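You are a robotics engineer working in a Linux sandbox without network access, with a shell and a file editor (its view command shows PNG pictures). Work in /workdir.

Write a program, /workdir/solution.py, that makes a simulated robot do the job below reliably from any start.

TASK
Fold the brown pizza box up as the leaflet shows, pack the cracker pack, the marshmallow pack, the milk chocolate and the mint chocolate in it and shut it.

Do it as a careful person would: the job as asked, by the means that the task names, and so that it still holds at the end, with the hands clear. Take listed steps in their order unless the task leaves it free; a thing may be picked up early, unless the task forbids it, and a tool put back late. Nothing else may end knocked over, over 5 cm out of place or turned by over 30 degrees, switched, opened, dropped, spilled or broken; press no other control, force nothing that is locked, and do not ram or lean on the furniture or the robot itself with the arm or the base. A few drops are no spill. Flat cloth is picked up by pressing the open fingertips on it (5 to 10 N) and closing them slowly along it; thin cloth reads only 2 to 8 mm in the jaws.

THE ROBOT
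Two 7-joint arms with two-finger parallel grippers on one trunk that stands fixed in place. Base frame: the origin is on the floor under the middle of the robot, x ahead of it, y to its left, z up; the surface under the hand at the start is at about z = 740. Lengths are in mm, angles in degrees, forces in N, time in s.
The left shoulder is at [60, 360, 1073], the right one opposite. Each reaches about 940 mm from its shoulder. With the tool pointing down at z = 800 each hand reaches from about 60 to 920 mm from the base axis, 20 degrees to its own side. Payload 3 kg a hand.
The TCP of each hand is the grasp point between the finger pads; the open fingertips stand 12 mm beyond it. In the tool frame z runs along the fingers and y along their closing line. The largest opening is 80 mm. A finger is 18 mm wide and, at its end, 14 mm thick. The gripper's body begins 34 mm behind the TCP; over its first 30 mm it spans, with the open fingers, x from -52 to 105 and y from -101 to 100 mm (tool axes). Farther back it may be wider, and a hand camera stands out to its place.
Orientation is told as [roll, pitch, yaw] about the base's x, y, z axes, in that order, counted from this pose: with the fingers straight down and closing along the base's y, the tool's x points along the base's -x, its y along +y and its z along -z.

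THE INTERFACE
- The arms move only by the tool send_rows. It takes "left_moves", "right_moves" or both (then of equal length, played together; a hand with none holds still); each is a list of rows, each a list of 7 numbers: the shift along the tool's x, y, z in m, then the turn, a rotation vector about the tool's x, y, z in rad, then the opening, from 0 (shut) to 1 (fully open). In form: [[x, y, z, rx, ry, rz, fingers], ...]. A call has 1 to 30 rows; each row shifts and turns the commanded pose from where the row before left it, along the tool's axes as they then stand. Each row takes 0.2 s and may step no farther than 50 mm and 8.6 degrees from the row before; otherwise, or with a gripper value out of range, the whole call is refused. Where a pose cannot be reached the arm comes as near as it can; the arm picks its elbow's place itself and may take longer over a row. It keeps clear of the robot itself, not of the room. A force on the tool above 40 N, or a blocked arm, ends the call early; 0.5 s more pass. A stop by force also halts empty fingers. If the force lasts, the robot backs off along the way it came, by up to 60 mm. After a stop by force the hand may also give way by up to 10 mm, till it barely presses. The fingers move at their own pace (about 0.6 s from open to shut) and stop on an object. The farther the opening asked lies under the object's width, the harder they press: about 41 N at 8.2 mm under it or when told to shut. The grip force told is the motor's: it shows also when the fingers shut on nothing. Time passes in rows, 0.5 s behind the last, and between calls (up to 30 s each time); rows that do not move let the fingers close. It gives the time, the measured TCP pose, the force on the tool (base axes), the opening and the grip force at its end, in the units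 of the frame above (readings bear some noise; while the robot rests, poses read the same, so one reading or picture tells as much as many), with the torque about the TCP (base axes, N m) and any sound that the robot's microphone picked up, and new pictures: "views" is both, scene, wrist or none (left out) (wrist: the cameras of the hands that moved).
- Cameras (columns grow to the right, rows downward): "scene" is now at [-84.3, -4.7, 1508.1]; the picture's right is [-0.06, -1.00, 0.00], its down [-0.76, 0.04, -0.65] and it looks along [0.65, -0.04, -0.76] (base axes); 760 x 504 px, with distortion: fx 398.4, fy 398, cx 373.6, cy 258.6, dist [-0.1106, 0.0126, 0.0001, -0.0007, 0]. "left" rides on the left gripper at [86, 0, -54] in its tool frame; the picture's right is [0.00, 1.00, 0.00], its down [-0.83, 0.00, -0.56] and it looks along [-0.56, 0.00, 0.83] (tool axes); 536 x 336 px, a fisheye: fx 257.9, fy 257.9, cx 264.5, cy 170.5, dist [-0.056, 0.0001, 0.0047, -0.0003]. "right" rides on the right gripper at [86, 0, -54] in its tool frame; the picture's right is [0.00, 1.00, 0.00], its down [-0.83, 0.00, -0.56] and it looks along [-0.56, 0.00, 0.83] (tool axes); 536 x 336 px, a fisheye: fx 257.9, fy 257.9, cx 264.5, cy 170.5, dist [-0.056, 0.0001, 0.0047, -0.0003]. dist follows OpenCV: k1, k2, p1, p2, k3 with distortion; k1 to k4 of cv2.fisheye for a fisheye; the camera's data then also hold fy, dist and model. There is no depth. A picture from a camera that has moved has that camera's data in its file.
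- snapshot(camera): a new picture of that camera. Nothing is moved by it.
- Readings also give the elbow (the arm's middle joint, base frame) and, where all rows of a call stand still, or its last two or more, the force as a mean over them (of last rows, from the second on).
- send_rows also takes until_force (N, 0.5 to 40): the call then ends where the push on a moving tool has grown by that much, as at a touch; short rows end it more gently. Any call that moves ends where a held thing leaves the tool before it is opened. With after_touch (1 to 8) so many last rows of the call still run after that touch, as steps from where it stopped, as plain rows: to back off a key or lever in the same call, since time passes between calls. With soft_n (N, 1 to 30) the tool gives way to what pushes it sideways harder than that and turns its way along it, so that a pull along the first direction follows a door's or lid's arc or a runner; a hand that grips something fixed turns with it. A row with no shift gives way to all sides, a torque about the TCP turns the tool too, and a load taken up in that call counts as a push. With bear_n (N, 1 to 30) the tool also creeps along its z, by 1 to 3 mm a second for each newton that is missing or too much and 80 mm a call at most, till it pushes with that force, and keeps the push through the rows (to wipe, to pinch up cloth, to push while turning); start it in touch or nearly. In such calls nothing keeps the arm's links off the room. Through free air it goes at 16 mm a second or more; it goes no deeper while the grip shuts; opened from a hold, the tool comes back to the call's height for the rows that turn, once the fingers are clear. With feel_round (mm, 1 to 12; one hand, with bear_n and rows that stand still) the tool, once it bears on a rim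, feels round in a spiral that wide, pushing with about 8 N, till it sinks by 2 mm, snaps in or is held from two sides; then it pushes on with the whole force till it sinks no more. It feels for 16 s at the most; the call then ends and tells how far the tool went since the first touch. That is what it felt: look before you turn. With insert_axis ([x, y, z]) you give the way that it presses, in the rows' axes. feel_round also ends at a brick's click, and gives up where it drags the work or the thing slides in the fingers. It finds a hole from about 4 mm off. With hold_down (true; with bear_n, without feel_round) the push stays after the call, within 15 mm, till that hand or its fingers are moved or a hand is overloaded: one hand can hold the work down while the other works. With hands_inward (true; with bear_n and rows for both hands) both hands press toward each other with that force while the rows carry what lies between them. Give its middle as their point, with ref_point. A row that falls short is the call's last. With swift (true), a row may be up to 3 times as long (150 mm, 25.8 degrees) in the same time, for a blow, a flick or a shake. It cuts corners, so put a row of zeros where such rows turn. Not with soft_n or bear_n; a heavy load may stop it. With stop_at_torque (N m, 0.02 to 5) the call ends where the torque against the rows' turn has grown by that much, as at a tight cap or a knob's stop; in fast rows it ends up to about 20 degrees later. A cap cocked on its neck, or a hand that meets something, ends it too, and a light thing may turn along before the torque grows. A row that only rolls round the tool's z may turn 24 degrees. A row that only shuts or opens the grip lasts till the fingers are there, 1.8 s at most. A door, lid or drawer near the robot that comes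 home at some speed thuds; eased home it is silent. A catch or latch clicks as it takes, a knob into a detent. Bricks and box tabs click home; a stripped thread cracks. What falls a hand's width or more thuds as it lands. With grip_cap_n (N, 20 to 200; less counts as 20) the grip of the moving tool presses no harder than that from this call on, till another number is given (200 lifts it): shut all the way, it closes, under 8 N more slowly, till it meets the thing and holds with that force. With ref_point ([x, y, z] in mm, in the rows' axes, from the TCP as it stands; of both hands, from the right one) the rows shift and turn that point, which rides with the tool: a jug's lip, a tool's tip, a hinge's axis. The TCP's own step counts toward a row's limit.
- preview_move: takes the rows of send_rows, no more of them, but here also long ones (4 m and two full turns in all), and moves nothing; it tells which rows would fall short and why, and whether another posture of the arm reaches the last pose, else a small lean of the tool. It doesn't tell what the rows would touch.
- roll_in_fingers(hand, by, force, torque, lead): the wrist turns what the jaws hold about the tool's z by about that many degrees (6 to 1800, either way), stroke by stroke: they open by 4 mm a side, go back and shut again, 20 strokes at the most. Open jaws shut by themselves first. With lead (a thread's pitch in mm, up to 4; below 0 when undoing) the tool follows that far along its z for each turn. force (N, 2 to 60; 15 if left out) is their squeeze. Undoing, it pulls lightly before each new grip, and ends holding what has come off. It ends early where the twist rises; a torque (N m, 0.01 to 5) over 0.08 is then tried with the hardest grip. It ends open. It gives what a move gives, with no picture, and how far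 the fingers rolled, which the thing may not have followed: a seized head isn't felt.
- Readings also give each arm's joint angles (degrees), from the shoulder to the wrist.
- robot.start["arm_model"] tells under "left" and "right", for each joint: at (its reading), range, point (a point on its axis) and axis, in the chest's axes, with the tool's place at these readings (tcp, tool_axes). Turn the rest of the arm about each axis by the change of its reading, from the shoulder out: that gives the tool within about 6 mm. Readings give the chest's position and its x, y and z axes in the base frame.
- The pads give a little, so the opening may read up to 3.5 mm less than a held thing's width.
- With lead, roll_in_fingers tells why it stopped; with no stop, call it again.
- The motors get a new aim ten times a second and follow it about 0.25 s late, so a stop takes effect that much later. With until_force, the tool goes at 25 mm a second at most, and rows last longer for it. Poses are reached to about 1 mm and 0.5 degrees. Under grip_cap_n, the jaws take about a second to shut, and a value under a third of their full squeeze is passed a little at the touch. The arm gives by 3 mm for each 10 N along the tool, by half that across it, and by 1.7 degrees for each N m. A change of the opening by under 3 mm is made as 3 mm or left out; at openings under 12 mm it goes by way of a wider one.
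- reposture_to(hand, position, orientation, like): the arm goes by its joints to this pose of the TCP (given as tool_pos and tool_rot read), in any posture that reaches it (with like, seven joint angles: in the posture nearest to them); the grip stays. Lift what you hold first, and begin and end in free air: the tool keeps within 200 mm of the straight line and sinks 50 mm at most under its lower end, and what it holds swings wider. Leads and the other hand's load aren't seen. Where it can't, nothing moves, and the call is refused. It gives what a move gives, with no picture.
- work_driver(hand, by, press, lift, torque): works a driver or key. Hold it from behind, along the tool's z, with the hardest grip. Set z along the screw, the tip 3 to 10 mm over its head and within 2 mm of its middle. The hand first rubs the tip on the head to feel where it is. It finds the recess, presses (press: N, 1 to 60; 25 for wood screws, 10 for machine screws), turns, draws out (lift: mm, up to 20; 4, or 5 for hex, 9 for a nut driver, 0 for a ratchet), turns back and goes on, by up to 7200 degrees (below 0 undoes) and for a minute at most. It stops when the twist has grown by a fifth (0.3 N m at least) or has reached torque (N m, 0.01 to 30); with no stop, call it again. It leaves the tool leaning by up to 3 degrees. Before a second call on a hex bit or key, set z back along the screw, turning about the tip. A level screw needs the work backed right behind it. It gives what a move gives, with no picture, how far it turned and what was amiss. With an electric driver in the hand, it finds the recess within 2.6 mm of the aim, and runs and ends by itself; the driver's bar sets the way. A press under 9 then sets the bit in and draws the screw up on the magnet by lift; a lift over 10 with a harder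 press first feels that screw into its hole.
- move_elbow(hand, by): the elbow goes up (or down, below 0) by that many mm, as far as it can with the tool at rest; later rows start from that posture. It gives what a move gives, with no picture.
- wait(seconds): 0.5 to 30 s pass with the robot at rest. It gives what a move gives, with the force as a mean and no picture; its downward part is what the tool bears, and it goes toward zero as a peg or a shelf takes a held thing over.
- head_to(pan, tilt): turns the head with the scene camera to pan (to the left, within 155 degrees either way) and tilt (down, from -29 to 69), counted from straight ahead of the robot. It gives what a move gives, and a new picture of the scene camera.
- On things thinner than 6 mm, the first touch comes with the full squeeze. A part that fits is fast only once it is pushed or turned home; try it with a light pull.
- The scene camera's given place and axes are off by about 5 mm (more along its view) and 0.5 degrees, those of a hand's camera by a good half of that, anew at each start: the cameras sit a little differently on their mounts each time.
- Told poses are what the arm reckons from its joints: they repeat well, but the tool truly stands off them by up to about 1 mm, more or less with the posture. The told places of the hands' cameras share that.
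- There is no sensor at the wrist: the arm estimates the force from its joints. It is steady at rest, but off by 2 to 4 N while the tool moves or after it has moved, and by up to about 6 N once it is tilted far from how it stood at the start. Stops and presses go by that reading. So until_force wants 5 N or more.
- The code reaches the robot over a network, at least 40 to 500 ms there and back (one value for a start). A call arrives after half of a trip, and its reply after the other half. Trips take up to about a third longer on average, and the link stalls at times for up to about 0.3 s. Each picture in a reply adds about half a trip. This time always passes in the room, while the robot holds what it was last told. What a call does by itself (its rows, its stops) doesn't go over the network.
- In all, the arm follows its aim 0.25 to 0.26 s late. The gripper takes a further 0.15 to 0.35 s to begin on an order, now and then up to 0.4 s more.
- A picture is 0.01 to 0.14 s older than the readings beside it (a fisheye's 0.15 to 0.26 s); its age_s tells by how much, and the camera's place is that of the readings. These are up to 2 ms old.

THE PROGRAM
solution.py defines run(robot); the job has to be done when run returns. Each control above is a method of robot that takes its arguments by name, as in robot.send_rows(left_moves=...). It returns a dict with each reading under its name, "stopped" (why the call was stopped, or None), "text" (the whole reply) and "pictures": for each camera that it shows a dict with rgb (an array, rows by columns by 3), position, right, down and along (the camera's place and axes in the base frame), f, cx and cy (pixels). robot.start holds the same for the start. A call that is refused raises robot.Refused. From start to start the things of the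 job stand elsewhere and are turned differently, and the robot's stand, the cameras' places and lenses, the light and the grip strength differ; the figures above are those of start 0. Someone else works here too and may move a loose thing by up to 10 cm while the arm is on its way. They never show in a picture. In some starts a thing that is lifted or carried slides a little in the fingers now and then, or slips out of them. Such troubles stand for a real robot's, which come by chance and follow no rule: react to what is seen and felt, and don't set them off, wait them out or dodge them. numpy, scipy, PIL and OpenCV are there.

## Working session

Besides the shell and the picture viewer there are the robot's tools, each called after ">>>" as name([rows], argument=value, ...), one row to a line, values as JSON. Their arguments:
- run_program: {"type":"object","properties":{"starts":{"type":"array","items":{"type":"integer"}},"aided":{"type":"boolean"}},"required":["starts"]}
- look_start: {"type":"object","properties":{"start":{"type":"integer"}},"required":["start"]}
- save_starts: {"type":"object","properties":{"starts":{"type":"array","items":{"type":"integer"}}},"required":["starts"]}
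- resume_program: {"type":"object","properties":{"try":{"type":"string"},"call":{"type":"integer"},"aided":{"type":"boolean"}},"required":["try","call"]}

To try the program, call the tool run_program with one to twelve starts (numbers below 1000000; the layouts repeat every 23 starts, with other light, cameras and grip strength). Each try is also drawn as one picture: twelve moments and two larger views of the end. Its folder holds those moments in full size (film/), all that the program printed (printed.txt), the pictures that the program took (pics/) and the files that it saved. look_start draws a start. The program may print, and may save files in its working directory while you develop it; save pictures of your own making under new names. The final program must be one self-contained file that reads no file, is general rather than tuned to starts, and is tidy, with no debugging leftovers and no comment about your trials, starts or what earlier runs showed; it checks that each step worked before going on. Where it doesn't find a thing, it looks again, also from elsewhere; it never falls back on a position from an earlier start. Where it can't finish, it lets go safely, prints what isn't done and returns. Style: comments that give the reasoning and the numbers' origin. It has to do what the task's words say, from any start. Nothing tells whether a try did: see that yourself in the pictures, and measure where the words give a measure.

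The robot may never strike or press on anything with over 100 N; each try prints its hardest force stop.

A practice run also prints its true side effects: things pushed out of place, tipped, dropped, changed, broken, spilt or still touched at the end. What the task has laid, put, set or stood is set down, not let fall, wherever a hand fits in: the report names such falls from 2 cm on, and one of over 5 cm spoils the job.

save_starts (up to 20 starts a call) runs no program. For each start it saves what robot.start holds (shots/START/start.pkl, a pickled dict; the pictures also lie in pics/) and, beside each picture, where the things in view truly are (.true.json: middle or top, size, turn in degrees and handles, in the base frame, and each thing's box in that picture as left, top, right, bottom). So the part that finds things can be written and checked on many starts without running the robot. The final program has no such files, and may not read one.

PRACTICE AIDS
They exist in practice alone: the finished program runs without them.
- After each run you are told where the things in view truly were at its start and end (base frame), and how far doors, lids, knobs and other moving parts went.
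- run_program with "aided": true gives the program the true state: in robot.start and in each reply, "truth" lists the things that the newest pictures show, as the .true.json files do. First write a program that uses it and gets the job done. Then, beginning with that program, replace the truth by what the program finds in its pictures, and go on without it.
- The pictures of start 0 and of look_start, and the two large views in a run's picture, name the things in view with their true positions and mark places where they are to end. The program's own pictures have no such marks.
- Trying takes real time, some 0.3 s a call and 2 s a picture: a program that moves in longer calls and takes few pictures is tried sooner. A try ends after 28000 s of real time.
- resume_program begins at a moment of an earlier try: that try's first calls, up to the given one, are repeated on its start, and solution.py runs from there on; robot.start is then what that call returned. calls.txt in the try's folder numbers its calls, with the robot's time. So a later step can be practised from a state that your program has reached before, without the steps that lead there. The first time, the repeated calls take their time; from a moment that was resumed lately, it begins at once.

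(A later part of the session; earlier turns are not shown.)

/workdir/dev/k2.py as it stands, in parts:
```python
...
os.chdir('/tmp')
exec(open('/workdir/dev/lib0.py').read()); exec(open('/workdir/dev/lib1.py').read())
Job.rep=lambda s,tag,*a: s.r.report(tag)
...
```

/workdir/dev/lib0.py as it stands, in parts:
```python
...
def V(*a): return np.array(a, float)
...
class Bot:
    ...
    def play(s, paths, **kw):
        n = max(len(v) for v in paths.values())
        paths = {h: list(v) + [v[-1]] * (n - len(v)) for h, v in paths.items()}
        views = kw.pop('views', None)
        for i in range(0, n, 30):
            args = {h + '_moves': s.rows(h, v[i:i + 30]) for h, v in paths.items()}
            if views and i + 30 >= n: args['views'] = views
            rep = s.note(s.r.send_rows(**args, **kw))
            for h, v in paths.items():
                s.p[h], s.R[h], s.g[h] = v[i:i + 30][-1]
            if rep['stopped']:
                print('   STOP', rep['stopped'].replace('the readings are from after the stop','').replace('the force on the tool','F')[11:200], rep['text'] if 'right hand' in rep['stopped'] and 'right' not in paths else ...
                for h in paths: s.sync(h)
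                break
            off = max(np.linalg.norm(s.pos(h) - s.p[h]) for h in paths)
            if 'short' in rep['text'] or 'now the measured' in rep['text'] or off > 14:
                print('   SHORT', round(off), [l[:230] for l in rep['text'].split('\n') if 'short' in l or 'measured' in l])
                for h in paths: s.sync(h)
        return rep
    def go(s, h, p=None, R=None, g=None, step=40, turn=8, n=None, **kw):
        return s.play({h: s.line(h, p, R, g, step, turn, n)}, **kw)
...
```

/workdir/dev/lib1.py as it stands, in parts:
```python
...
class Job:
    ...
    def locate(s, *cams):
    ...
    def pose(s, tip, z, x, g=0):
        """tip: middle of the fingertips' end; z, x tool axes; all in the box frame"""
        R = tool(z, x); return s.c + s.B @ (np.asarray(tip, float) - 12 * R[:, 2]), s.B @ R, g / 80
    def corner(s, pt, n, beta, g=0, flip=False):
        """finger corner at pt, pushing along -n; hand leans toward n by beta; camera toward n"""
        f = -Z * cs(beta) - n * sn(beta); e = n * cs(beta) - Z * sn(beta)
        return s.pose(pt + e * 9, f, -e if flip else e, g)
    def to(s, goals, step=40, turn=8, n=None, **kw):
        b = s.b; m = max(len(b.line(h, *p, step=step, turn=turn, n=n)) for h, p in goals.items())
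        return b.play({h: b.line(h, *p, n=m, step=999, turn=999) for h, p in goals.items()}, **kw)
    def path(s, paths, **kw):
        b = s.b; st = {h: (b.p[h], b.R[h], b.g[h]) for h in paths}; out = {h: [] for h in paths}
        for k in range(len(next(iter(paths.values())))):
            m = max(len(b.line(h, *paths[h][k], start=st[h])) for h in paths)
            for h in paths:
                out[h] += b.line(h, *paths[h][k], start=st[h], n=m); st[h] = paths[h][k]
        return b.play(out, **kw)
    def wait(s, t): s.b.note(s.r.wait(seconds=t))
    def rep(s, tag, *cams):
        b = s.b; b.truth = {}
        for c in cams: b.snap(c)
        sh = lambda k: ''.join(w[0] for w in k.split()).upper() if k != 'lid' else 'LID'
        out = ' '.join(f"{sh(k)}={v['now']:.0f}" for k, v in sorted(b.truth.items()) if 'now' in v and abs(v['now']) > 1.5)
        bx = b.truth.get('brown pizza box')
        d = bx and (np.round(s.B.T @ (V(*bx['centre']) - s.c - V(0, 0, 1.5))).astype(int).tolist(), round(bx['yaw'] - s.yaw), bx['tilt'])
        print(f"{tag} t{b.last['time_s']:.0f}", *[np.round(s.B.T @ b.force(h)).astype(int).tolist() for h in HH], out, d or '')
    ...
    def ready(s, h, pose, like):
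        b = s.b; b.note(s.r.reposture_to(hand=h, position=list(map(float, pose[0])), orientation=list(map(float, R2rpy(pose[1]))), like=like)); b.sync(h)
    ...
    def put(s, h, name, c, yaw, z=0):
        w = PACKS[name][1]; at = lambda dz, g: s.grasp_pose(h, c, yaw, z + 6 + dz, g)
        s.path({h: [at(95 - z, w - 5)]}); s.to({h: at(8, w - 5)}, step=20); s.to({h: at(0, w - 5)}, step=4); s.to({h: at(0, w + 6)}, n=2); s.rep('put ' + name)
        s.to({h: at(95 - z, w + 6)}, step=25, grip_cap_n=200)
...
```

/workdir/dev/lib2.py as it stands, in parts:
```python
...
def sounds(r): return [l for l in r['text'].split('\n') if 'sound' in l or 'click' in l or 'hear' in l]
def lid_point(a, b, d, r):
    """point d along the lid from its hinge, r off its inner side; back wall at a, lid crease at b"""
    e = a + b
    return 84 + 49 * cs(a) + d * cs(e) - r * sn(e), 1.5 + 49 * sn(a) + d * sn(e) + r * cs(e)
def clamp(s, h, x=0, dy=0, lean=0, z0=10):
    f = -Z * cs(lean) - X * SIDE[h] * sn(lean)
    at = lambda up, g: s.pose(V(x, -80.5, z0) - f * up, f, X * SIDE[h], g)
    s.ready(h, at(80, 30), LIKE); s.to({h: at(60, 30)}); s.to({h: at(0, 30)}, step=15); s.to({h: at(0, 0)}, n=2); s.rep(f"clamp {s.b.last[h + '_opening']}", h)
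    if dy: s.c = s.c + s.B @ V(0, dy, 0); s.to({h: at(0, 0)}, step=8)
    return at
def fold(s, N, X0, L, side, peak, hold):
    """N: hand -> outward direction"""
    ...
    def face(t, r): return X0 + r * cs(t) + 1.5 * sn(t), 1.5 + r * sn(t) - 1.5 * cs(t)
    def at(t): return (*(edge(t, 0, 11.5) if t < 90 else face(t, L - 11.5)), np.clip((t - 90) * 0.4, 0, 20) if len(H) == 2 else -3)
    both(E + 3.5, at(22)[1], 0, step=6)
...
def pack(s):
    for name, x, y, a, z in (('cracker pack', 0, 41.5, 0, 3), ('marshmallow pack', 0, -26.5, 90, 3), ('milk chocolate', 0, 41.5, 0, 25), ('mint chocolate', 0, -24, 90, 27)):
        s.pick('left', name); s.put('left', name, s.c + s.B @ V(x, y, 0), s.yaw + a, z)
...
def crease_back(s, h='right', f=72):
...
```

View /tmp/a.png

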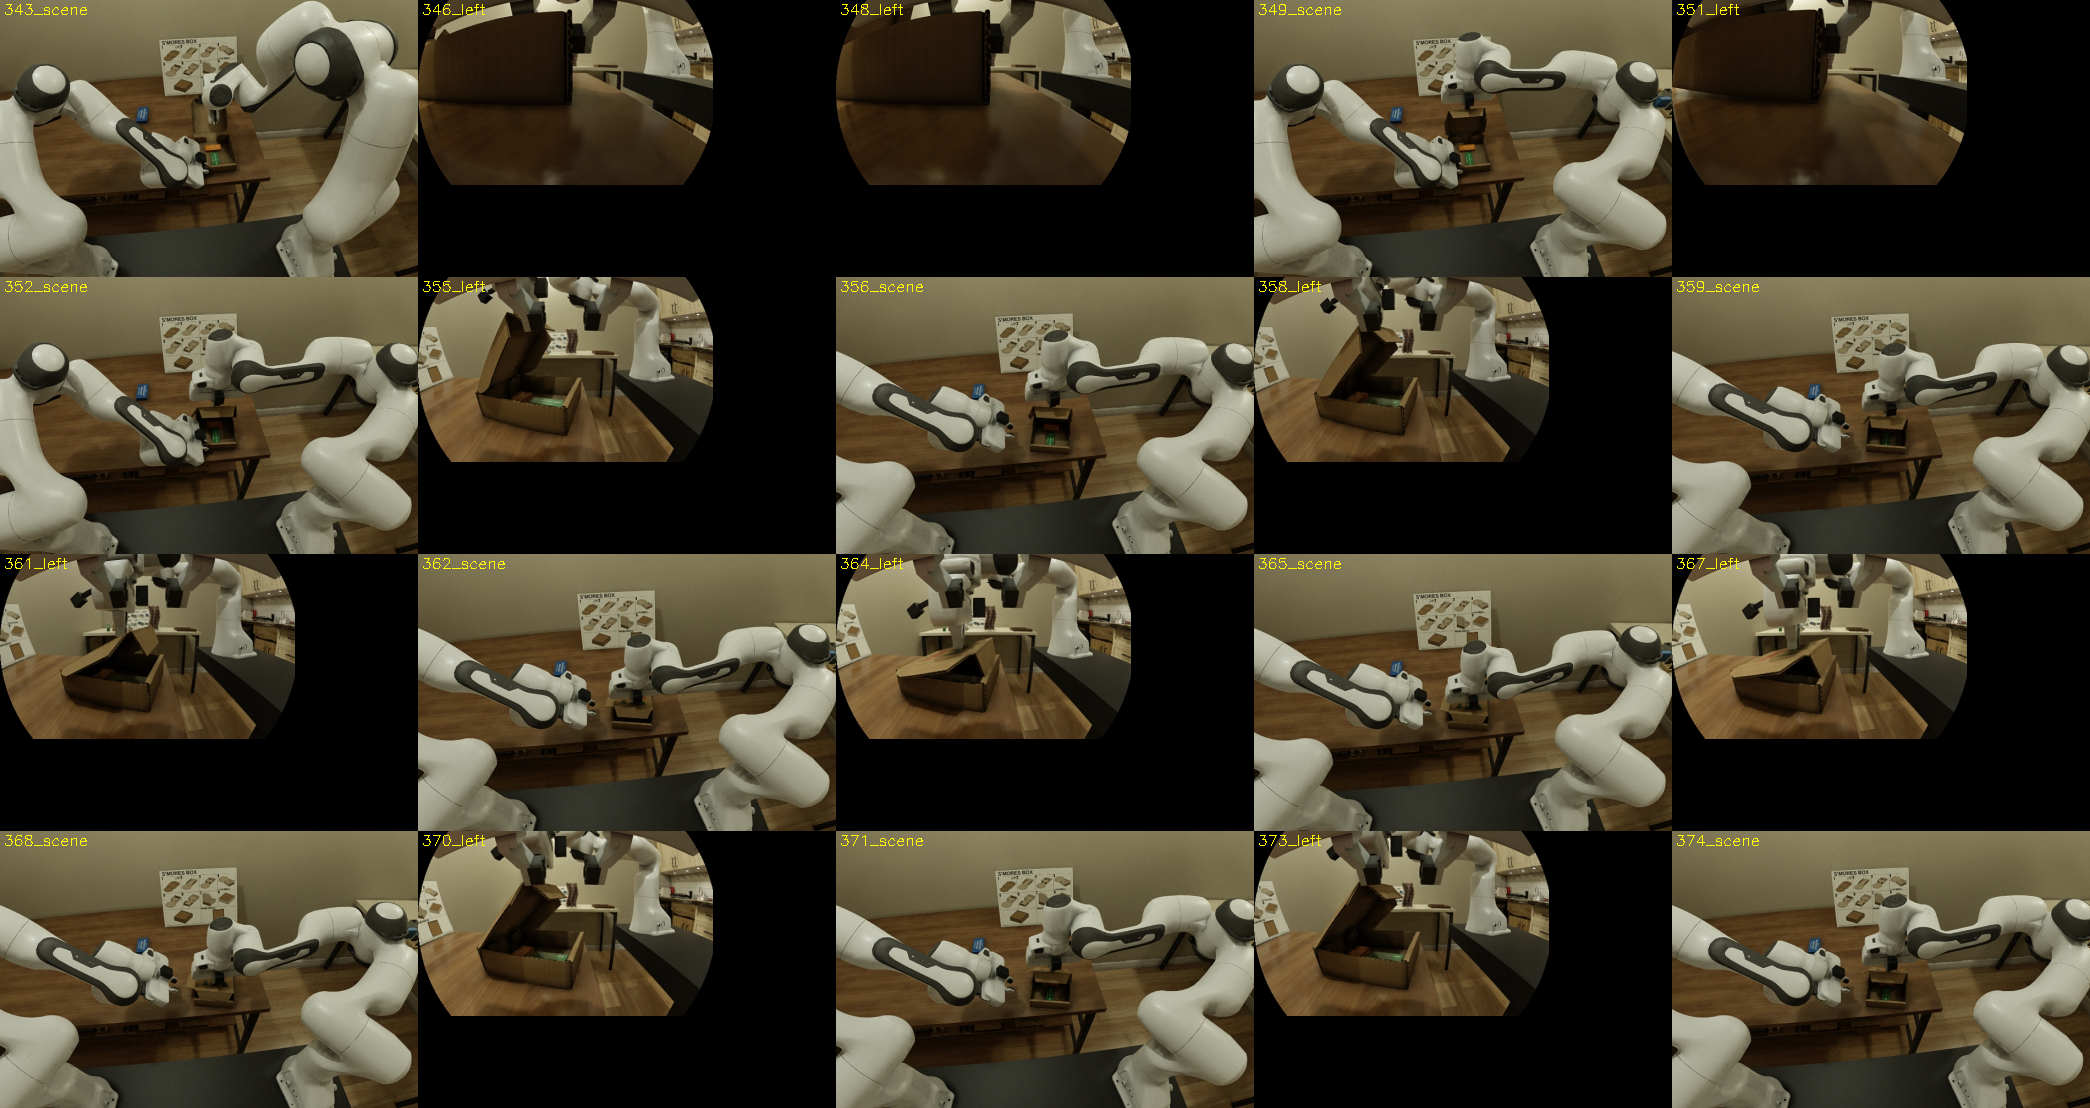

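```bash
cd /workdir; awk '$1>=283 && $1<=296 || $1>=386' runs/037_start17/joints.txt; cat dev/dr.py; sed -n 1,200p dev/dry.py; cat dev/kin.py
```

```text
283 [384, -110, 761] [14, 46, 39, 117, -50, 36, -1] [802, -103, 754] [9, 68, 17, 60, -23, 48, 29]
285 [383, -110, 761] [14, 46, 39, 117, -50, 36, -1] [801, -104, 755] [9, 68, 17, 62, -23, 48, 29]
286 [382, -110, 761] [14, 46, 39, 117, -50, 36, -2] [800, -104, 763] [9, 66, 17, 63, -23, 48, 29]
289 [379, -111, 761] [14, 46, 40, 117, -50, 36, -1] [796, -105, 765] [8, 65, 16, 66, -23, 46, 30]
291 [378, -111, 761] [14, 46, 40, 117, -50, 36, -1] [793, -105, 768] [8, 64, 16, 67, -23, 45, 30]
292 [378, -112, 761] [14, 46, 40, 117, -50, 36, -1] [791, -105, 771] [8, 63, 16, 69, -23, 44, 30]
294 [377, -112, 761] [14, 46, 40, 117, -50, 36, -1] [790, -105, 772] [8, 62, 16, 69, -23, 44, 31]
386 [442, -110, 853] [17, 33, 34, 114, -28, 41, 70] [712, -302, 864] [-27, 41, 37, 100, -31, 51, -67]
390 [384, 0, 840] [-30, 48, 61, 154, -8, -17, -66] [712, -302, 864] [-27, 41, 37, 100, -31, 51, -67]
392 [384, -14, 826] [-26, 50, 58, 151, -8, -18, -67] [712, -302, 864] [-27, 41, 37, 100, -31, 51, -67]
393 [385, -56, 782] [-13, 57, 51, 143, -6, -22, -68] [712, -302, 864] [-27, 41, 37, 100, -31, 51, -67]
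395 [385, -56, 782] [-13, 57, 51, 143, -6, -22, -68] [712, -302, 864] [-27, 41, 37, 100, -31, 51, -67]
397 [385, -56, 782] [-13, 57, 51, 143, -6, -22, -68] [735, -103, 823] [-4, 51, 30, 89, -39, 42, -47]
399 [385, -56, 782] [-13, 57, 51, 143, -6, -22, -68] [744, -104, 762] [-2, 59, 28, 84, -43, 40, -46]
400 [381, -56, 783] [-13, 57, 51, 143, -6, -22, -68] [747, -105, 763] [-2, 59, 28, 84, -43, 39, -45]
403 [385, -56, 783] [-13, 57, 51, 143, -7, -22, -68] [670, -104, 902] [18, 26, 2, 114, -101, 14, 24]
406 [385, -57, 783] [-13, 57, 51, 143, -7, -22, -68] [510, -107, 953] [27, 2, 12, 149, -132, 51, 67]
409 [385, -57, 783] [-13, 57, 51, 143, -7, -22, -68] [510, -106, 953] [27, 2, 12, 149, -132, 51, 67]
412 [384, -56, 783] [-13, 57, 51, 143, -7, -22, -68] [679, -105, 892] [17, 29, 4, 112, -116, 18, 39]
414 [385, -56, 783] [-13, 57, 51, 143, -6, -22, -68] [680, -105, 893] [17, 29, 3, 111, -116, 17, 38]
415 [385, -56, 783] [-13, 57, 51, 143, -6, -22, -68] [638, -105, 925] [18, 20, 4, 120, -113, 18, 37]
420 [385, -56, 783] [-13, 57, 51, 143, -6, -22, -68] [705, -107, 992] [-30, 74, 90, 84, -74, 92, -127]
422 [385, -56, 783] [-13, 57, 51, 143, -6, -22, -68] [738, -105, 857] [-25, 82, 80, 78, -80, 82, -129]
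424 [385, -56, 783] [-13, 57, 51, 143, -6, -22, -68] [564, -108, 950] [-47, 75, 93, 117, -75, 86, -111]
428 [384, -55, 782] [-14, 58, 51, 143, -7, -23, -68] [477, -110, 927] [-54, 75, 94, 133, -76, 82, -102]
430 [385, -55, 782] [-14, 58, 51, 143, -7, -23, -68] [475, -109, 924] [-54, 75, 94, 133, -76, 82, -102]
431 [384, 57, 896] [-56, 43, 77, 162, -16, -6, -62] [475, -108, 924] [-54, 75, 94, 133, -76, 82, -102]
433 [384, 57, 896] [-56, 43, 77, 162, -16, -6, -62] [452, -109, 895] [-55, 75, 91, 137, -79, 79, -99]
436 [384, 57, 896] [-56, 43, 77, 162, -16, -6, -62] [438, -109, 855] [-54, 76, 86, 139, -84, 76, -97]
438 [384, 57, 896] [-56, 43, 77, 162, -16, -6, -62] [436, -109, 832] [-53, 77, 82, 139, -87, 75, -96]
440 [384, 57, 896] [-56, 43, 77, 162, -16, -6, -62] [437, -109, 831] [-53, 76, 82, 139, -87, 74, -96]
442 [384, 57, 896] [-56, 43, 77, 162, -16, -6, -62] [437, -110, 910] [-56, 74, 94, 140, -77, 80, -98]
453 [384, 57, 896] [-56, 43, 77, 162, -16, -6, -62] [437, -109, 911] [-56, 74, 94, 139, -77, 80, -98]
import sys; sys.path.insert(0,'/workdir/dev')
from dry import *
os.chdir('/tmp')
for f in ('lib0','lib1','lib2',sys.argv[1]): exec(open(f'/workdir/dev/{f}.py').read())
Job.rep=lambda s,tag,*a: s.r.report(tag)
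n=int(sys.argv[2]); tb=[t for t in json.load(open(f'/workdir/shots/{n}/pics/000_scene.true.json'))['things'] if t['name']=='brown pizza box'][0]
def loc(s,*a):
    if s.c is None: s.c=V(*tb['centre'][:2],740); s.yaw=tb['yaw']; s.B=rot(Z,s.yaw)
Job.locate=loc
q=None
if len(sys.argv)>3:
    import re,glob
    v=list(map(int,re.findall(r'-?\d+',open(glob.glob(f'/workdir/runs/{sys.argv[3]}*/joints.txt')[0]).readlines()[int(sys.argv[5]) if len(sys.argv)>5 else -1]))); q={'left':v[4:11],'right':v[14:21]}
    tb={'centre':list(map(float,sys.argv[4].split(','))),'yaw':-90}
run(Dry(n,q))
"""kinematic stand-in for the robot: min-norm IK, reports arm-arm gap, reach and joint margins"""
import sys, os, pickle; sys.path.insert(0,'/workdir/dev')
from kin import *
R0_ = np.diag([-1.0, 1.0, -1.0])
class Dry:
    class Refused(Exception): pass
    dry = True
    def __init__(s, n=17, q=None):
        st = pickle.load(open(f'/workdir/shots/{n}/start.pkl', 'rb')); s.st = st
        s.A = {h: Arm(h, st) for h in ('left', 'right')}; s.q = {h: np.array((q or {}).get(h, st[h + '_joint angles']), float) for h in s.A}
        s.cmd = {h: s.A[h].fk(s.q[h])[:2] for h in s.A}; s.g = {h: 1 for h in s.A}; s.t = 0; s.reset()
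        s.start = dict(st); s.start.update(s.reply())
    def reset(s): s.gap = (999, 0, 0, None); s.err = 0; s.marg = (999, '')
    def reply(s):
        r = dict(time_s=s.t, stopped=None, text='', pictures={})
        for h in s.A:
            p, R = s.cmd[h]
            r.update({h + '_tool_pos': list(p), h + '_tool_rot': list(Rot.from_matrix(R @ R0_.T).as_euler('xyz', degrees=True)), h + '_contact_force': [0, 0, 0], h + '_moment': [0, 0, 0], h + '_opening': s.g[h] * 80, h + '_grip_force': 0, h + '_joint angles': list(s.q[h])})
        return r
    def check(s):
        g = gap(*[s.A[h].balls(s.q[h], s.g[h] * 80) for h in s.A])
        if g[0] < s.gap[0]: s.gap = (g[0], int(g[1]), int(g[2]), [np.round(s.cmd[h][0]).astype(int).tolist() for h in s.A])
        for h in s.A:
            m = np.minimum(s.q[h] - s.A[h].lim[:, 0], s.A[h].lim[:, 1] - s.q[h])
            if m.min() < s.marg[0]: s.marg = (m.min(), h[0] + str(m.argmin() + 1))
    def send_rows(s, left_moves=None, right_moves=None, **kw):
        mv = {h: m for h, m in (('left', left_moves), ('right', right_moves)) if m}
        for k in range(len(next(iter(mv.values())))):
            for h, m in mv.items():
                p, R = s.cmd[h]; row = np.array(m[k]); p = p + R @ row[:3] * 1000; R = R @ Rot.from_rotvec(row[3:6]).as_matrix()
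                assert np.linalg.norm(row[:3]) <= 0.0501 and np.linalg.norm(row[3:6]) <= math.radians(8.6), row
                s.cmd[h] = (p, R); s.g[h] = row[6]; s.q[h], e = s.A[h].ik(p, R, s.q[h], it=8); s.err = max(s.err, e)
            s.t += 0.2; s.check()
        s.t += 0.9; return s.reply()
    def reposture_to(s, hand, position, orientation, like):
        p, R = np.array(position), Rot.from_euler('xyz', orientation, degrees=True).as_matrix() @ R0_
        like = np.array(like, float); q0 = s.q[hand]; q, e = s.A[hand].ik(p, R, like, like, 60); s.err = max(s.err, e); s.cmd[hand] = (p, R)
        for k in np.linspace(0, 1, 10): s.q[hand] = q0 + (q - q0) * k; s.check()
        s.t += 3; return s.reply()
    def wait(s, seconds): s.t += seconds; return s.reply()
    def snapshot(s, camera): r = s.reply(); r['pictures'] = {camera: None}; return r
    def report(s, tag):
        print(f'{str(tag):14.14s} t{s.t:4.0f} gap {s.gap[0]:4.0f} {s.gap[1:]} err {s.err:.0f} lim {s.marg[0]:.0f}{s.marg[1]}', *[np.round(s.q[h]).astype(int).tolist() for h in s.A]); s.reset()
import pickle, numpy as np, math
from scipy.spatial.transform import Rotation as Rot
ST = pickle.load(open('/workdir/shots/17/start.pkl', 'rb'))
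def rod(a, t):
    K = np.array([[0, -a[2], a[1]], [a[2], 0, -a[0]], [-a[1], a[0], 0]]); return np.eye(3) + math.sin(t) * K + (1 - math.cos(t)) * K @ K
class Arm:
    def __init__(s, h, st=ST):
        m = st['arm_model'][h]; s.h = h; s.q0 = np.array(m['at']); s.lim = np.array(m['range']); o = np.array(st['chest position'])
        s.P = np.array(m['point']) + o; s.A = np.array(m['axis']); s.A /= np.linalg.norm(s.A, axis=1)[:, None]
        s.t = np.array(m['tcp']) + o; s.T = np.array(m['tool_axes']).T
    def fk(s, q):
        R, p = np.eye(3), np.zeros(3); P = []; A = []
        for i in range(7):
            P.append(R @ s.P[i] + p); A.append(R @ s.A[i])
            Q = rod(s.A[i], math.radians(q[i] - s.q0[i])); p = p + R @ (s.P[i] - Q @ s.P[i]); R = R @ Q
        return R @ s.t + p, R @ s.T, np.array(P), np.array(A)
    def jac(s, q):
        t, T, P, A = s.fk(q); return t, T, np.vstack([np.cross(A, t - P).T / 300, A.T])
    def ik(s, p, R, q, like=None, it=30):
        q = np.array(q, float)
        for k in range(it):
            t, T, J = s.jac(q); e = np.r_[(p - t) / 300, Rot.from_matrix(R @ T.T).as_rotvec()]
            Ji = J.T @ np.linalg.inv(J @ J.T + 1e-4 * np.eye(6)); d = Ji @ e
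            if like is not None and k < it - 5: d += 0.5 * (np.eye(7) - Ji @ J) @ np.radians(like - q)
            d *= min(1, 0.3 / (abs(d).max() + 1e-9)); q = np.clip(q + np.degrees(d), *s.lim.T)
            if like is None and abs(e).max() < 2e-4: break
        return q, np.linalg.norm(e[:3]) * 300
    def balls(s, q, g=30):
        t, T, P, A = s.fk(q); B = []
        for y in (-75, -40, 0, 40, 75):
            for z in (-60, -78): B.append((*(t + T @ [0, y, z]), 31))
        B += [(*(t + T @ [x, 0, z]), r) for x, z, r in ((-35, -65, 20), (85, -62, 22), (60, -85, 20), (0, -125, 46), (0, -170, 48), (0, -215, 50), (0, -240, 48))]
        B += [(*(t + T @ [0, k * (g / 2 + 10), z]), 14) for k in (-1, 1) for z in (0, -20)]
        w, el = P[5], P[3]; u = (el - w) / np.linalg.norm(el - w); n = A[5] * (-1 if s.h == 'left' else 1)
        f = A[4] * np.sign(A[4] @ u)
        B += [(*w, 52), (*(w + n * 50), 52), (*(w + n * 75 + f * 30), 45), (*(w + n * 85 + f * 90), 38), (*(w + n * 65 + f * 150), 42), (*(w + n * 20 + f * 210), 58), (*(w + f * 280), 60), (*(w + f * 350), 60), (*el, 75)]
        return np.array(B)
def gap(a, b):
    D = np.linalg.norm(a[:, None, :3] - b[None, :, :3], axis=2) - a[:, None, 3] - b[None, :, 3]
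    i, j = np.unravel_index(D.argmin(), D.shape); return D[i, j], i, j
if __name__ == '__main__':
    import sys, re, glob
    L, R = Arm('left'), Arm('right'); prev = None
    for l in open(glob.glob(f'/workdir/runs/{sys.argv[1]}*/joints.txt')[0]):
        v = list(map(int, re.findall(r'-?\d+', l))); ql, qr = np.array(v[4:11]), np.array(v[14:21])
        if prev is not None and abs(np.r_[ql, qr] - prev).max() < 4: continue
        out = ''
        if prev is not None:
            for A, q0, q1 in ((L, prev[:7], ql), (R, prev[7:], qr)):
                a, b = A.fk(q0), A.fk(q1); rv = Rot.from_matrix(a[1].T @ b[1]).as_rotvec(); q = q0
                for k in np.linspace(0, 1, 15)[1:]: q, _ = A.ik(a[0] + (b[0] - a[0]) * k, a[1] @ Rot.from_rotvec(rv * k).as_matrix(), q)
                out += f' {q1} pred-err {np.round(q - q1).astype(int)[:3]}'
        prev = np.r_[ql, qr]
        print(v[0], np.round(gap(L.balls(ql), R.balls(qr))), out)
```

```bash
cd /workdir; awk '$1>=320 && $1<=365' runs/037_start17/joints.txt | cut -c1-70; grep -n "grip" runs/03[1-6]*/printed.txt | head -20; grep -n "def pick" -A5 runs/033*/solution.py | cut -c1-220
```

```text
320 [386, -110, 761] [14, 46, 39, 117, -50, 36, -2] [760, -102, 773] [
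321 [386, -110, 761] [14, 46, 39, 117, -50, 36, -2] [776, -102, 832] [
322 [385, -110, 761] [14, 46, 39, 117, -50, 36, -1] [776, -102, 832] [
326 [385, -109, 851] [7, 35, 49, 120, -40, 42, -8] [712, -302, 864] [-
330 [763, 228, 852] [-9, 48, 25, 84, -23, 53, 22] [712, -302, 864] [-2
331 [763, 229, 758] [-6, 57, 21, 82, -25, 46, 23] [712, -302, 864] [-2
332 [763, 229, 758] [-6, 57, 21, 82, -25, 46, 23] [712, -302, 864] [-2
334 [762, 229, 851] [-9, 48, 25, 85, -23, 53, 22] [712, -302, 864] [-2
337 [508, -108, 853] [8, 44, 44, 103, -39, 50, -19] [712, -302, 864] [
338 [507, -109, 770] [11, 53, 38, 100, -46, 44, -16] [712, -302, 864] 
339 [508, -109, 761] [12, 54, 38, 99, -46, 44, -16] [712, -302, 864] [
341 [508, -109, 761] [12, 54, 38, 99, -46, 44, -16] [712, -302, 864] [
342 [509, -108, 853] [7, 44, 44, 103, -39, 50, -19] [712, -302, 864] [
344 [484, 157, 853] [-26, 17, 48, 142, -26, 29, -11] [713, -302, 864] 
346 [484, 157, 758] [-11, 32, 29, 137, -46, 21, 3] [712, -302, 864] [-
347 [484, 157, 758] [-11, 32, 29, 137, -46, 21, 3] [712, -302, 864] [-
348 [484, 157, 844] [-25, 19, 47, 142, -30, 28, -9] [712, -302, 864] [
351 [440, -110, 853] [18, 33, 34, 114, -27, 42, 70] [712, -302, 864] [
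352 [439, -110, 770] [24, 42, 27, 112, -33, 34, 74] [712, -302, 864] [
353 [439, -109, 761] [24, 43, 26, 111, -34, 33, 74] [712, -302, 864] [
355 [439, -109, 761] [24, 43, 26, 111, -34, 33, 74] [712, -302, 864] [
356 [440, -109, 853] [18, 33, 34, 114, -28, 41, 70] [712, -302, 864] [
358 [621, 230, 852] [-16, 27, 29, 121, -22, 37, 28] [712, -302, 864] [
360 [622, 230, 758] [-11, 39, 22, 118, -31, 29, 34] [712, -302, 864] [
362 [621, 230, 758] [-11, 39, 22, 118, -31, 29, 34] [712, -302, 864] [
364 [621, 231, 852] [-16, 27, 29, 121, -22, 37, 28] [712, -302, 864] [
runs/031_start17/printed.txt:2:   grip cracker pack 54.8 10.7
runs/031_start17/printed.txt:4:   grip marshmallow pack 51.3 10.1
runs/031_start17/printed.txt:6:   grip milk chocolate 29.3 21.2
runs/031_start17/printed.txt:8:   grip mint chocolate 29.3 21.4
runs/032_start17/printed.txt:2:   grip cracker pack 54.6 10.7
runs/032_start17/printed.txt:4:   grip milk chocolate 29.3 21.4
runs/033_start17/printed.txt:39:   grip cracker pack 54.6 10.5
runs/033_start17/printed.txt:41:   grip marshmallow pack 51.5 10.7
runs/033_start17/printed.txt:43:   grip milk chocolate 29.5 21.2
runs/033_start17/printed.txt:45:   grip mint chocolate 29.3 21.6
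runs/034_start17/printed.txt:8:grip t432 [-1, -2, 1] [2, 1, -2] BW=21 LBE=87 LLW=-6 LS=89 LID=30 LF=94 RBE=84 RLW=49 RS=89 WT=85 ([0, 1, 0], 0, 0)
runs/035_start17/printed.txt:10:grip t428 [-1, -1, 1] [1, -1, -1] BW=36 LBE=87 LLW=56 LS=89 LID=9 LF=90 RBE=84 RLW=50 RS=89 WT=85 ([0, 1, 0], 0, 0)
runs/036_start17/printed.txt:2:grip t430 [-9, -1, 0] [8, -2, -2] BW=33 LBE=87 LLW=100 LS=89 LID=10 LF=90 RBE=84 RLW=97 RS=89 WT=85 ([0, 2, 0], 0, 0)
214:    def pick(s, h, name):
215-        t = s.things[name]; c, yaw = t['centre'], t['yaw']; w = PACKS[name][1]
216-        at = lambda z, g: s.grasp_pose(h, c, yaw, z, g)
217-        s.path({h: [at(100, 80)]}); s.to({h: at(6, 80)}, step=20); s.to({h: at(6, w - 5)}, n=2, grip_cap_n=20); print('   grip', name, s.b.last[h + '_opening'], s.b.last[h + '_grip_force'])
218-        s.to({h: at(100, w - 5)}, step=25)
219-    def put(s, h, name, c, yaw, z=0):
```

```bash
cd /workdir
python3 - <<'E'
s=open('dev/lib0.py').read()
s=s.replace("if 'short' in rep['text'] or 'now the measured' in rep['text'] or off > 14:","if 'short' in rep['text'] or 'now the measured' in rep['text']:")
open('dev/lib0.py','w').write(s)
s=open('dev/lib1.py').read()
s=s.replace("s.to({h: at(6, w - 5)}, n=2, grip_cap_n=20)","s.to({h: at(6, 0)}, n=1, grip_cap_n=20)").replace("s.to({h: at(100, w - 5)}, step=25)","s.to({h: at(100, 0)}, step=15)").replace("at(95 - z, w - 5)]}); s.to({h: at(8, w - 5)}, step=20); s.to({h: at(0, w - 5)}, step=4)","at(95 - z, 0)]}); s.to({h: at(8, 0)}, step=20); s.to({h: at(0, 0)}, step=4)")
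open('dev/lib1.py','w').write(s)
s=open('dev/lib2.py').read()
s=s.replace("else face(t, L - 11.5)), np.clip","else face(t, L - np.interp(t, [90, 140], [11.5, 7.5]))), np.clip")
open('dev/lib2.py','w').write(s)
E
cat > dev/e22.py <<'E'
def push_shut(s, held, h='right'):
    def behind(a, b, gap=0, d=148, lean=0):
        y, z = lid_point(a, b, 160.5, -1.5) if a + b < 90 else lid_point(a, b, d, -1.5)
        return s.corner(V(0, y + gap, z - 12.5 * (a + b < 90)), Y, lean)
    s.b.go(h, s.b.p[h] + Z * 90)
    s.ready(h, s.corner(V(0, 230, 300), Y, 0), [-10, 40, 30, 100, -30, 50, -100])
    s.path({h: [s.corner(V(0, 270, 200), Y, 0), s.corner(V(0, 270, 110), Y, 0), behind(34, 0, 4)]}); s.rep('behind', 'left')
    for p, q in (((34, 0), (75, 14)), ((75, 14), (78, 34))):
        s.path({h: [behind(*k) for k in np.linspace(p, q, 12)[1:]]}); s.rep(q, 'left', 'scene')
    s.to({'left': held(0, 30)}, n=2); s.to({'left': held(160, 30)}); s.rep('free', 'left', 'scene')
    for p, q in (((78, 34), (82, 50)), ((82, 50), (84, 68)), ((84, 68), (84, 86)), ((84, 86), (88, 92))):
        r = s.path({h: [behind(*k, 0, 148 - 25 * (k[1] - 34) / 58) for k in np.linspace(p, q, 8)[1:]]}); s.rep(q, 'left', 'scene'); print(*sounds(r), end='')
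    r = s.b.go(h, s.b.p[h] - Z * 5, step=1); s.rep('press', 'left'); print(r['text'])
    s.b.go(h, s.b.p[h] + Z * 80, step=10); s.rep('rest', 'left', 'scene'); s.wait(10); s.rep('rest', 'left', 'scene')
def run(robot):
    s = Job(robot); s.locate('left', 'scene'); b = s.b; print(s.c, s.yaw)
    s.things = {'cracker pack': dict(centre=[762, 230], yaw=-1), 'marshmallow pack': dict(centre=[484, 157], yaw=-56), 'milk chocolate': dict(centre=[621, 230], yaw=0), 'mint chocolate': dict(centre=[442, 52], yaw=-12)}
    fold(s, {'left': -X, 'right': X}, 74.5, 40, Y * 227, 160, 3)
    s.locate('scene', 'left'); print(s.c, s.yaw)
    held = clamp(s, 'left', 0, -25); s.locate('scene', 'left'); print(s.c, s.yaw)
    fold(s, {'right': Y}, 292, 40, 0 * X, 174, 4)
    s.to({'left': held(0, 30)}, n=2); s.to({'left': held(90, 30), 'right': s.pose(V(200, 250, 120), -Z, X)})
    s.locate('scene', 'left'); print(s.c, s.yaw)
    pack(s)
    s.locate('scene', 'left'); print(s.c, s.yaw)
    held = clamp(s, 'left', -45, 0, 45, 35)
    crease_back(s, f=82); push_shut(s, held)
E
python3 dev/dr.py e22 17 032 491,-104 150 2>&1 | cut -c1-200; cat dev/lib0.py dev/lib1.py dev/lib2.py dev/e22.py > solution.py
```

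```text
Traceback (most recent call last):
  File "/workdir/dev/dr.py", line 13, in <module>
    v=list(map(int,re.findall(r'-?\d+',open(glob.glob(f'/workdir/runs/{sys.argv[3]}*/joints.txt')[0]).readlines()[int(sys.argv[5]) if len(sys.argv)>5 else -1]))); q={'left':v[4:11],'right':v[14:21]}
                                       ~~~~~~~~~~~~~~~~~~~~~~~~~~~~~~~~~~~~~~~~~~~~~~~~~~~~~~~~~~~~~~~~~~~~~~~~~~^^^^^^^^^^^^^^^^^^^^^^^^^^^^^^^^^^^^^^^^^^^^^
IndexError: list index out of range
```

```bash
cd /workdir; python3 dev/dr.py e22 17 037 491,-104 0 2>&1 | cut -c1-200
```

```text
[ 491. -104.  740.] -90
lift           t  12 gap   83 (16, 16, [[718, 11, 761], [718, -219, 761]]) err 0 lim 31l2 [9, 68, 32, 65, -41, 61, -43] [-12, 53, 29, 92, -41, 47, -52]
55             t  17 gap   58 (16, 16, [[718, -2, 782], [718, -206, 782]]) err 0 lim 32l2 [10, 67, 33, 64, -41, 63, -43] [-11, 51, 30, 92, -40, 49, -52]
rest           t  21 gap  113 (10, 10, [[718, 7, 783], [718, -215, 783]]) err 0 lim 33l2 [3, 65, 35, 73, -40, 54, -45] [-17, 53, 32, 95, -38, 44, -57]
peak           t  34 gap   54 (10, 10, [[718, -47, 763], [718, -161, 763]]) err 0 lim 26l2 [-1, 73, 44, 71, -34, 42, -51] [-24, 61, 43, 94, -29, 36, -66]
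rest           t  39 gap   54 (10, 10, [[718, -47, 763], [718, -161, 763]]) err 0 lim 26l2 [4, 60, 38, 71, -37, 61, -45] [-18, 46, 36, 96, -34, 50, -58]
[ 491. -104.  740.] -90
clamp 0.0      t  46 gap   29 (15, 23, [[410, -104, 842], [718, -209, 842]]) err 0 lim 39l2 [11, 47, 41, 115, -51, 38, -4] [-18, 46, 36, 96, -34, 50, -58]
[ 466. -104.  740.] -90
lift           t  61 gap   82 (16, 29, [[386, -104, 762], [809, -104, 753]]) err 0 lim 29r2 [12, 46, 41, 118, -52, 36, -1] [9, 66, 16, 64, -22, 47, 30]
55             t  67 gap   95 (16, 25, [[386, -104, 762], [785, -104, 782]]) err 0 lim 33r2 [12, 46, 41, 118, -52, 36, -1] [8, 61, 16, 70, -22, 46, 31]
rest           t  70 gap   57 (16, 29, [[386, -104, 762], [813, -104, 768]]) err 0 lim 22r2 [12, 46, 41, 118, -52, 36, -1] [12, 77, 17, 41, -19, 64, 24]
peak           t  85 gap   55 (16, 29, [[386, -104, 762], [811, -104, 756]]) err 0 lim 22r2 [12, 46, 41, 118, -52, 36, -1] [7, 56, 17, 83, -23, 41, 33]
rest           t  90 gap   73 (16, 25, [[386, -104, 762], [734, -104, 760]]) err 0 lim 39r2 [12, 46, 41, 118, -52, 36, -1] [8, 58, 19, 64, -19, 60, 27]
[ 466. -104.  740.] -90
   grip cracker pack 0.0 0
put cracker pa t 111 gap   98 (16, 23, [[508, -104, 853], [716, -304, 872]]) err 0 lim 41r2 [9, 54, 40, 100, -48, 44, -16] [-27, 40, 37, 101, -30, 50, -67]
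   grip marshmallow pack 0.0 0
put marshmallo t 127 gap   98 (16, 23, [[508, -104, 853], [716, -304, 872]]) err 0 lim 32l4 [21, 44, 29, 112, -37, 34, 75] [-27, 40, 37, 101, -30, 50, -67]
   grip milk chocolate 0.0 0
put milk choco t 145 gap   98 (16, 23, [[508, -104, 853], [716, -304, 872]]) err 0 lim 45l7 [7, 53, 43, 101, -48, 46, -16] [-27, 40, 37, 101, -30, 50, -67]
   grip mint chocolate 0.0 0
put mint choco t 160 gap   98 (16, 23, [[508, -104, 853], [716, -304, 872]]) err 0 lim 36l4 [18, 41, 32, 113, -36, 36, 74] [-27, 40, 37, 101, -30, 50, -67]
[ 466. -104.  740.] -90
clamp 0.0      t 169 gap  126 (16, 24, [[442, -104, 853], [716, -304, 872]]) err 0 lim 10l6 [-7, 51, 40, 141, -34, -23, -40] [-27, 40, 37, 101, -30, 50, -67]
pinch 0.0      t 174 gap  151 (9, 23, [[386, -51, 783], [753, -104, 771]]) err 0 lim 10l6 [-7, 51, 40, 141, -34, -23, -40] [-2, 58, 28, 83, -43, 39, -45]
(92, 0, 82)    t 182 gap   40 (10, 9, [[386, -51, 783], [513, -104, 953]]) err 0 lim 10l6 [-7, 51, 40, 141, -34, -23, -40] [31, 6, 11, 151, -134, 68, 73]
rest           t 188 gap   50 (10, 9, [[386, -51, 783], [530, -104, 954]]) err 0 lim 10l6 [-7, 51, 40, 141, -34, -23, -40] [21, 19, 1, 120, -112, 18, 38]
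behind         t 195 gap  113 (9, 8, [[386, -51, 783], [643, -104, 962]]) err 0 lim 10l6 [-7, 51, 40, 141, -34, -23, -40] [-6, 53, 37, 81, -34, 58, -142]
(75, 14)       t 198 gap  143 (9, 17, [[386, -51, 783], [576, -104, 949]]) err 0 lim 10l6 [-7, 51, 40, 141, -34, -23, -40] [-23, 21, 52, 120, -22, 49, -139]
(78, 34)       t 201 gap  106 (9, 17, [[386, -51, 783], [515, -104, 939]]) err 0 lim 10l6 [-7, 51, 40, 141, -34, -23, -40] [-28, 12, 57, 132, -15, 43, -140]
free           t 204 gap   86 (9, 0, [[385, 17, 851], [515, -104, 939]]) err 0 lim 10l6 [-57, 47, 70, 158, -52, -2, -35] [-28, 12, 57, 132, -15, 43, -140]
(82, 50)       t 207 gap   76 (8, 0, [[385, 63, 897], [473, -104, 908]]) err 0 lim 16l4 [-57, 47, 70, 158, -52, -2, -35] [-28, 9, 59, 140, -14, 36, -138]
(84, 68)       t 209 gap   58 (19, 0, [[385, 63, 897], [447, -104, 866]]) err 0 lim 16l4 [-57, 47, 70, 158, -52, -2, -35] [-23, 14, 53, 144, -23, 30, -130]
(84, 86)       t 211 gap   52 (19, 0, [[385, 63, 897], [441, -104, 837]]) err 0 lim 16l4 [-57, 47, 70, 158, -52, -2, -35] [-15, 20, 44, 143, -34, 26, -122]
(88, 92)       t 214 gap   51 (19, 1, [[385, 63, 897], [439, -104, 816]]) err 0 lim 16l4 [-57, 47, 70, 158, -52, -2, -35] [-11, 24, 39, 143, -39, 24, -118]
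press          t 215 gap   52 (19, 1, [[385, 63, 897], [438, -104, 803]]) err 0 lim 16l4 [-57, 47, 70, 158, -52, -2, -35] [-11, 24, 38, 142, -40, 23, -117]

rest           t 218 gap   51 (19, 1, [[385, 63, 897], [438, -104, 819]]) err 0 lim 16l4 [-57, 47, 70, 158, -52, -2, -35] [-26, 10, 58, 146, -16, 30, -134]
rest           t 228 gap  999 (0, 0, None) err 0 lim 999 [-57, 47, 70, 158, -52, -2, -35] [-26, 10, 58, 146, -16, 30, -134]
```

>>> resume_program(try="032", call=171, aided=true)

```text
refused: try: one of 026_start17, 027_start17, 028_start17, 029_start17, 030_start17, 031_start17, 032_start17, 033_start17, 034_start17, 035_start17, 036_start17, 037_start17
```

>>> resume_program(try="032_start17", call=171, aided=true)

```text
start 17: the program ran to its end; ended at 456 s after 158 calls; force stops 0; side effects: smores lid is still touched; picture: runs/038_start17/film.png
truly, at the start (base frame, mm): brown pizza box middle [447.0, -141.0, 741.0], turned -92.0 degrees; cracker pack middle [753.0, 64.0, 751.0], turned 23.0 degrees; brown pizza box inside top [449.0, -141.0, 743.0], turned -92.0 degrees; marshmallow pack middle [484.0, 157.0, 752.0], turned -56.0 degrees; milk chocolate middle [607.0, 43.0, 748.0], turned -151.0 degrees; mint chocolate middle [442.0, 52.0, 748.0], turned -12.0 degrees; brown pizza box right side middle [443.0, -244.0, 741.0], turned to 0.0 degrees (shut 90.0, open 0.0); brown pizza box right back ear middle [550.0, -248.0, 741.0], turned to 0.0 degrees (shut 90.0, open 0.0); brown pizza box back wall middle [555.0, -145.0, 741.0], turned to -0.0 degrees (shut 90.0, open 0.0); brown pizza box right front ear middle [333.0, -239.0, 741.0], turned to -0.0 degrees (shut 90.0, open 0.0); brown pizza box front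 wall middle [339.0, -136.0, 741.0], turned to -0.0 degrees (shut 90.0, open 0.0); brown pizza box right lid wing middle [657.0, -243.0, 741.0], turned to 0.0 degrees (shut 90.0, open 0.0); brown pizza box wall top middle [311.0, -135.0, 741.0], turned to -0.0 degrees (shut 90.0, open 0.0); brown pizza box left side middle [451.0, -38.0, 741.0], turned to 0.0 degrees (shut 90.0, open 0.0); brown pizza box lid middle [658.0, -150.0, 741.0], turned to 0.0 degrees (shut 90.0, open 0.0); brown pizza box inner wall middle [285.0, -134.0, 741.0], turned to -0.0 degrees (shut 90.0, open 0.0)
truly, at the end (base frame, mm): brown pizza box middle [467.0, -100.0, 741.0], turned -90.0 degrees; cracker pack middle [508.0, -98.0, 754.0], turned -90.0 degrees; brown pizza box inside top [469.0, -100.0, 743.0], turned -90.0 degrees; marshmallow pack middle [438.0, -100.0, 755.0], turned 0.0 degrees; milk chocolate middle [508.0, -99.0, 773.0], turned 90.0 degrees; mint chocolate middle [443.0, 52.0, 748.0], turned -12.0 degrees; brown pizza box lid flap middle [413.0, -100.0, 853.0], turned to 96.2 degrees (shut 90.0, open 0.0); brown pizza box lid middle [489.0, -100.0, 830.0], turned to 65.8 degrees (shut 90.0, open 0.0); brown pizza box right lid wing middle [477.0, -174.0, 816.0], turned to 89.6 degrees (shut 90.0, open 0.0); brown pizza box wall top middle [386.0, -100.0, 790.0], turned to 84.6 degrees (shut 90.0, open 0.0); brown pizza box left lid wing middle [477.0, -24.0, 816.0], turned to 87.2 degrees (shut 90.0, open 0.0); brown pizza box front wall middle [383.0, -100.0, 766.0], turned to 89.4 degrees (shut 90.0, open 0.0); brown pizza box right side middle [467.0, -179.0, 766.0], turned to 89.4 degrees (shut 90.0, open 0.0); brown pizza box left side middle [468.0, -20.0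, 766.0], turned to 89.4 degrees (shut 90.0, open 0.0); brown pizza box back wall middle [554.0, -100.0, 765.0], turned to 83.3 degrees (shut 90.0, open 0.0)
truly, parts that move: brown pizza box right side turns from 90 (shut) to 0 (open) degrees: 0 at the start, 0 to 89.4 on the way, 89.4 at the end; brown pizza box right back ear turns from 90 (shut) to 0 (open) degrees: 0 at the start, 0 to 90 on the way, 89.1 at the end; brown pizza box back wall turns from 90 (shut) to 0 (open) degrees: -0 at the start, -0.1 to 90.5 on the way, 83.3 at the end; brown pizza box right front ear turns from 90 (shut) to 0 (open) degrees: -0 at the start, -0 to -0 on the way, -0 at the end; brown pizza box front wall turns from 90 (shut) to 0 (open) degrees: -0 at the start, -0 to 90.5 on the way, 89.4 at the end; brown pizza box right lid wing turns from 90 (shut) to 0 (open) degrees: 0 at the start, 0 to 156.4 on the way, 89.6 at the end; brown pizza box wall top turns from 90 (shut) to 0 (open) degrees: -0 at the start, -0 to 86.3 on the way, 84.6 at the end; brown pizza box left side turns from 90 (shut) to 0 (open) degrees: 0 at the start, 0 to 89.4 on the way, 89.4 at the end
, 2, 0] [-1, -2, -1] FW=90 LBE=87 LFE=90 LLW=87 LS=89 LF=99 RLW=90 RS=89 WT=85 ([-6, 0, 0], 0, 0)
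(92, 0, 82) t409 [-2, -2, 0] [-2, 1, -3] FW=90 LBE=89 LFE=90 LLW=87 LS=89 LID=10 LF=80 RLW=90 RS=89 WT=85 ([-6, 0, 2], 0, 1)
rest t414 [-1, -1, 2] [0, 0, -1] BW=34 FW=90 LBE=87 LFE=90 LLW=87 LS=89 LF=97 RLW=90 RS=89 WT=85 ([-6, 0, 0], 0, 0)
behind t422 [-1, -2, 1] [0, -1, -1] FW=90 LBE=87 LFE=90 LLW=87 LS=89 LF=97 RBE=84 RLW=90 RS=89 WT=85 ([-6, 0, 0], 0, 0)
(75, 14) t425 [-1, -1, 1] [1, -1, 0] BW=80 FW=90 LBE=89 LFE=90 LLW=87 LS=89 LID=7 LF=97 RLW=90 RS=89 WT=85 ([-6, 0, 0], 0, 0)
(78, 34) t428 [0, -1, 1] [1, 0, 0] BW=90 FW=90 LBE=90 LFE=90 LLW=87 LS=89 LID=17 LF=97 RLW=90 RS=89 WT=85 ([-6, -1, 0], 0, 0)
free t432 [0, 0, 0] [1, 1, -2] BW=90 LBE=90 LLW=87 LS=89 LID=17 LF=97 RBE=90 RLW=90 RS=89 WT=85 ([-6, -1, 0], 0, 0)
(82, 50) t434 [0, -1, 0] [0, 1, -2] BW=90 FW=89 LLW=87 LS=89 LID=39 LF=97 RBE=90 RLW=90 RS=89 WT=85 ([-6, -1, 0], 0, 0)
(84, 68) t437 [1, -1, 0] [0, 1, 0] BW=90 FW=89 LFE=90 LLW=87 LS=89 LID=60 LF=97 RBE=90 RLW=90 RS=89 WT=85 ([-6, -1, 0], 0, 0)
(84, 86) t439 [0, -1, 0] [0, 0, 0] BW=90 FW=89 LBE=90 LLW=87 LS=89 LID=79 LF=97 RBE=90 RLW=90 RS=89 WT=85 ([-6, 0, 0], 0, 0)
(88, 92) t441 [0, -1, 0] [2, 1, 1] BW=90 FW=89 LBE=90 LLW=88 LS=89 LID=89 LF=97 RBE=90 RLW=90 RS=89 WT=85 ([-6, 0, 0], 0, 0)
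press t443 [0, -1, 0] [1, -1, 2] BW=90 FW=89 LBE=90 LLW=88 LS=89 LID=92 LF=96 RBE=90 RLW=90 RS=89 WT=85 ([-6, 0, 0], 0, 0)
time_s: 442.8
left_tool_pos: [387.0, 59.9, 896.6]
left_tool_rot: [0.0, -45.1, -89.9]
left_contact_force: [-0.8, -0.2, 0.2]
left_moment: [0.1, 0.13, 0.0]
left_opening: 30.4
left_grip_force: 0.0
left_joint angles: [-57.2, 44.1, 77.9, 161.4, -13.5, -4.4, -64.7]
left_elbow: [254.1, 511.0, 1287.9]
right_tool_pos: [439.1, -105.2, 799.5]
right_tool_rot: [0.1, 0.0, -179.9]
right_contact_force: [-0.5, -1.5, 2.2]
right_moment: [0.14, 0.03, 0.07]
right_opening: 0.0
right_grip_force: 17.1
right_joint angles: [-26.3, 32.5, 52.3, 140.3, -55.9, 30.9, -107.0]
right_elbow: [279.0, -395.1, 1313.1]
right joints allow a turn about the tool's z of: [310.0, -110.0]
chest position: [0.0, 0.1, 1072.8]
chest axes: [[1.0, 0.0, 0.0], [0.0, 1.0, 0.0], [0.0, 0.0, 1.0]]
head pan, tilt: [-5.9, 50.0]
stops so far: 1, the hardest at 40 N
rest t445 [-1, 0, 0] [1, -1, 0] BW=83 FW=89 LBE=89 LLW=87 LS=89 LID=66 LF=96 RBE=89 RLW=90 RS=89 WT=85 ([-6, 0, 0], 0, 0)
rest t456 [-1, 0, 0] [1, -1, 0] BW=83 FW=89 LLW=87 LS=89 LID=66 LF=96 RBE=89 RLW=90 RS=89 WT=85 ([-6, 0, 0], 0, 0)
```

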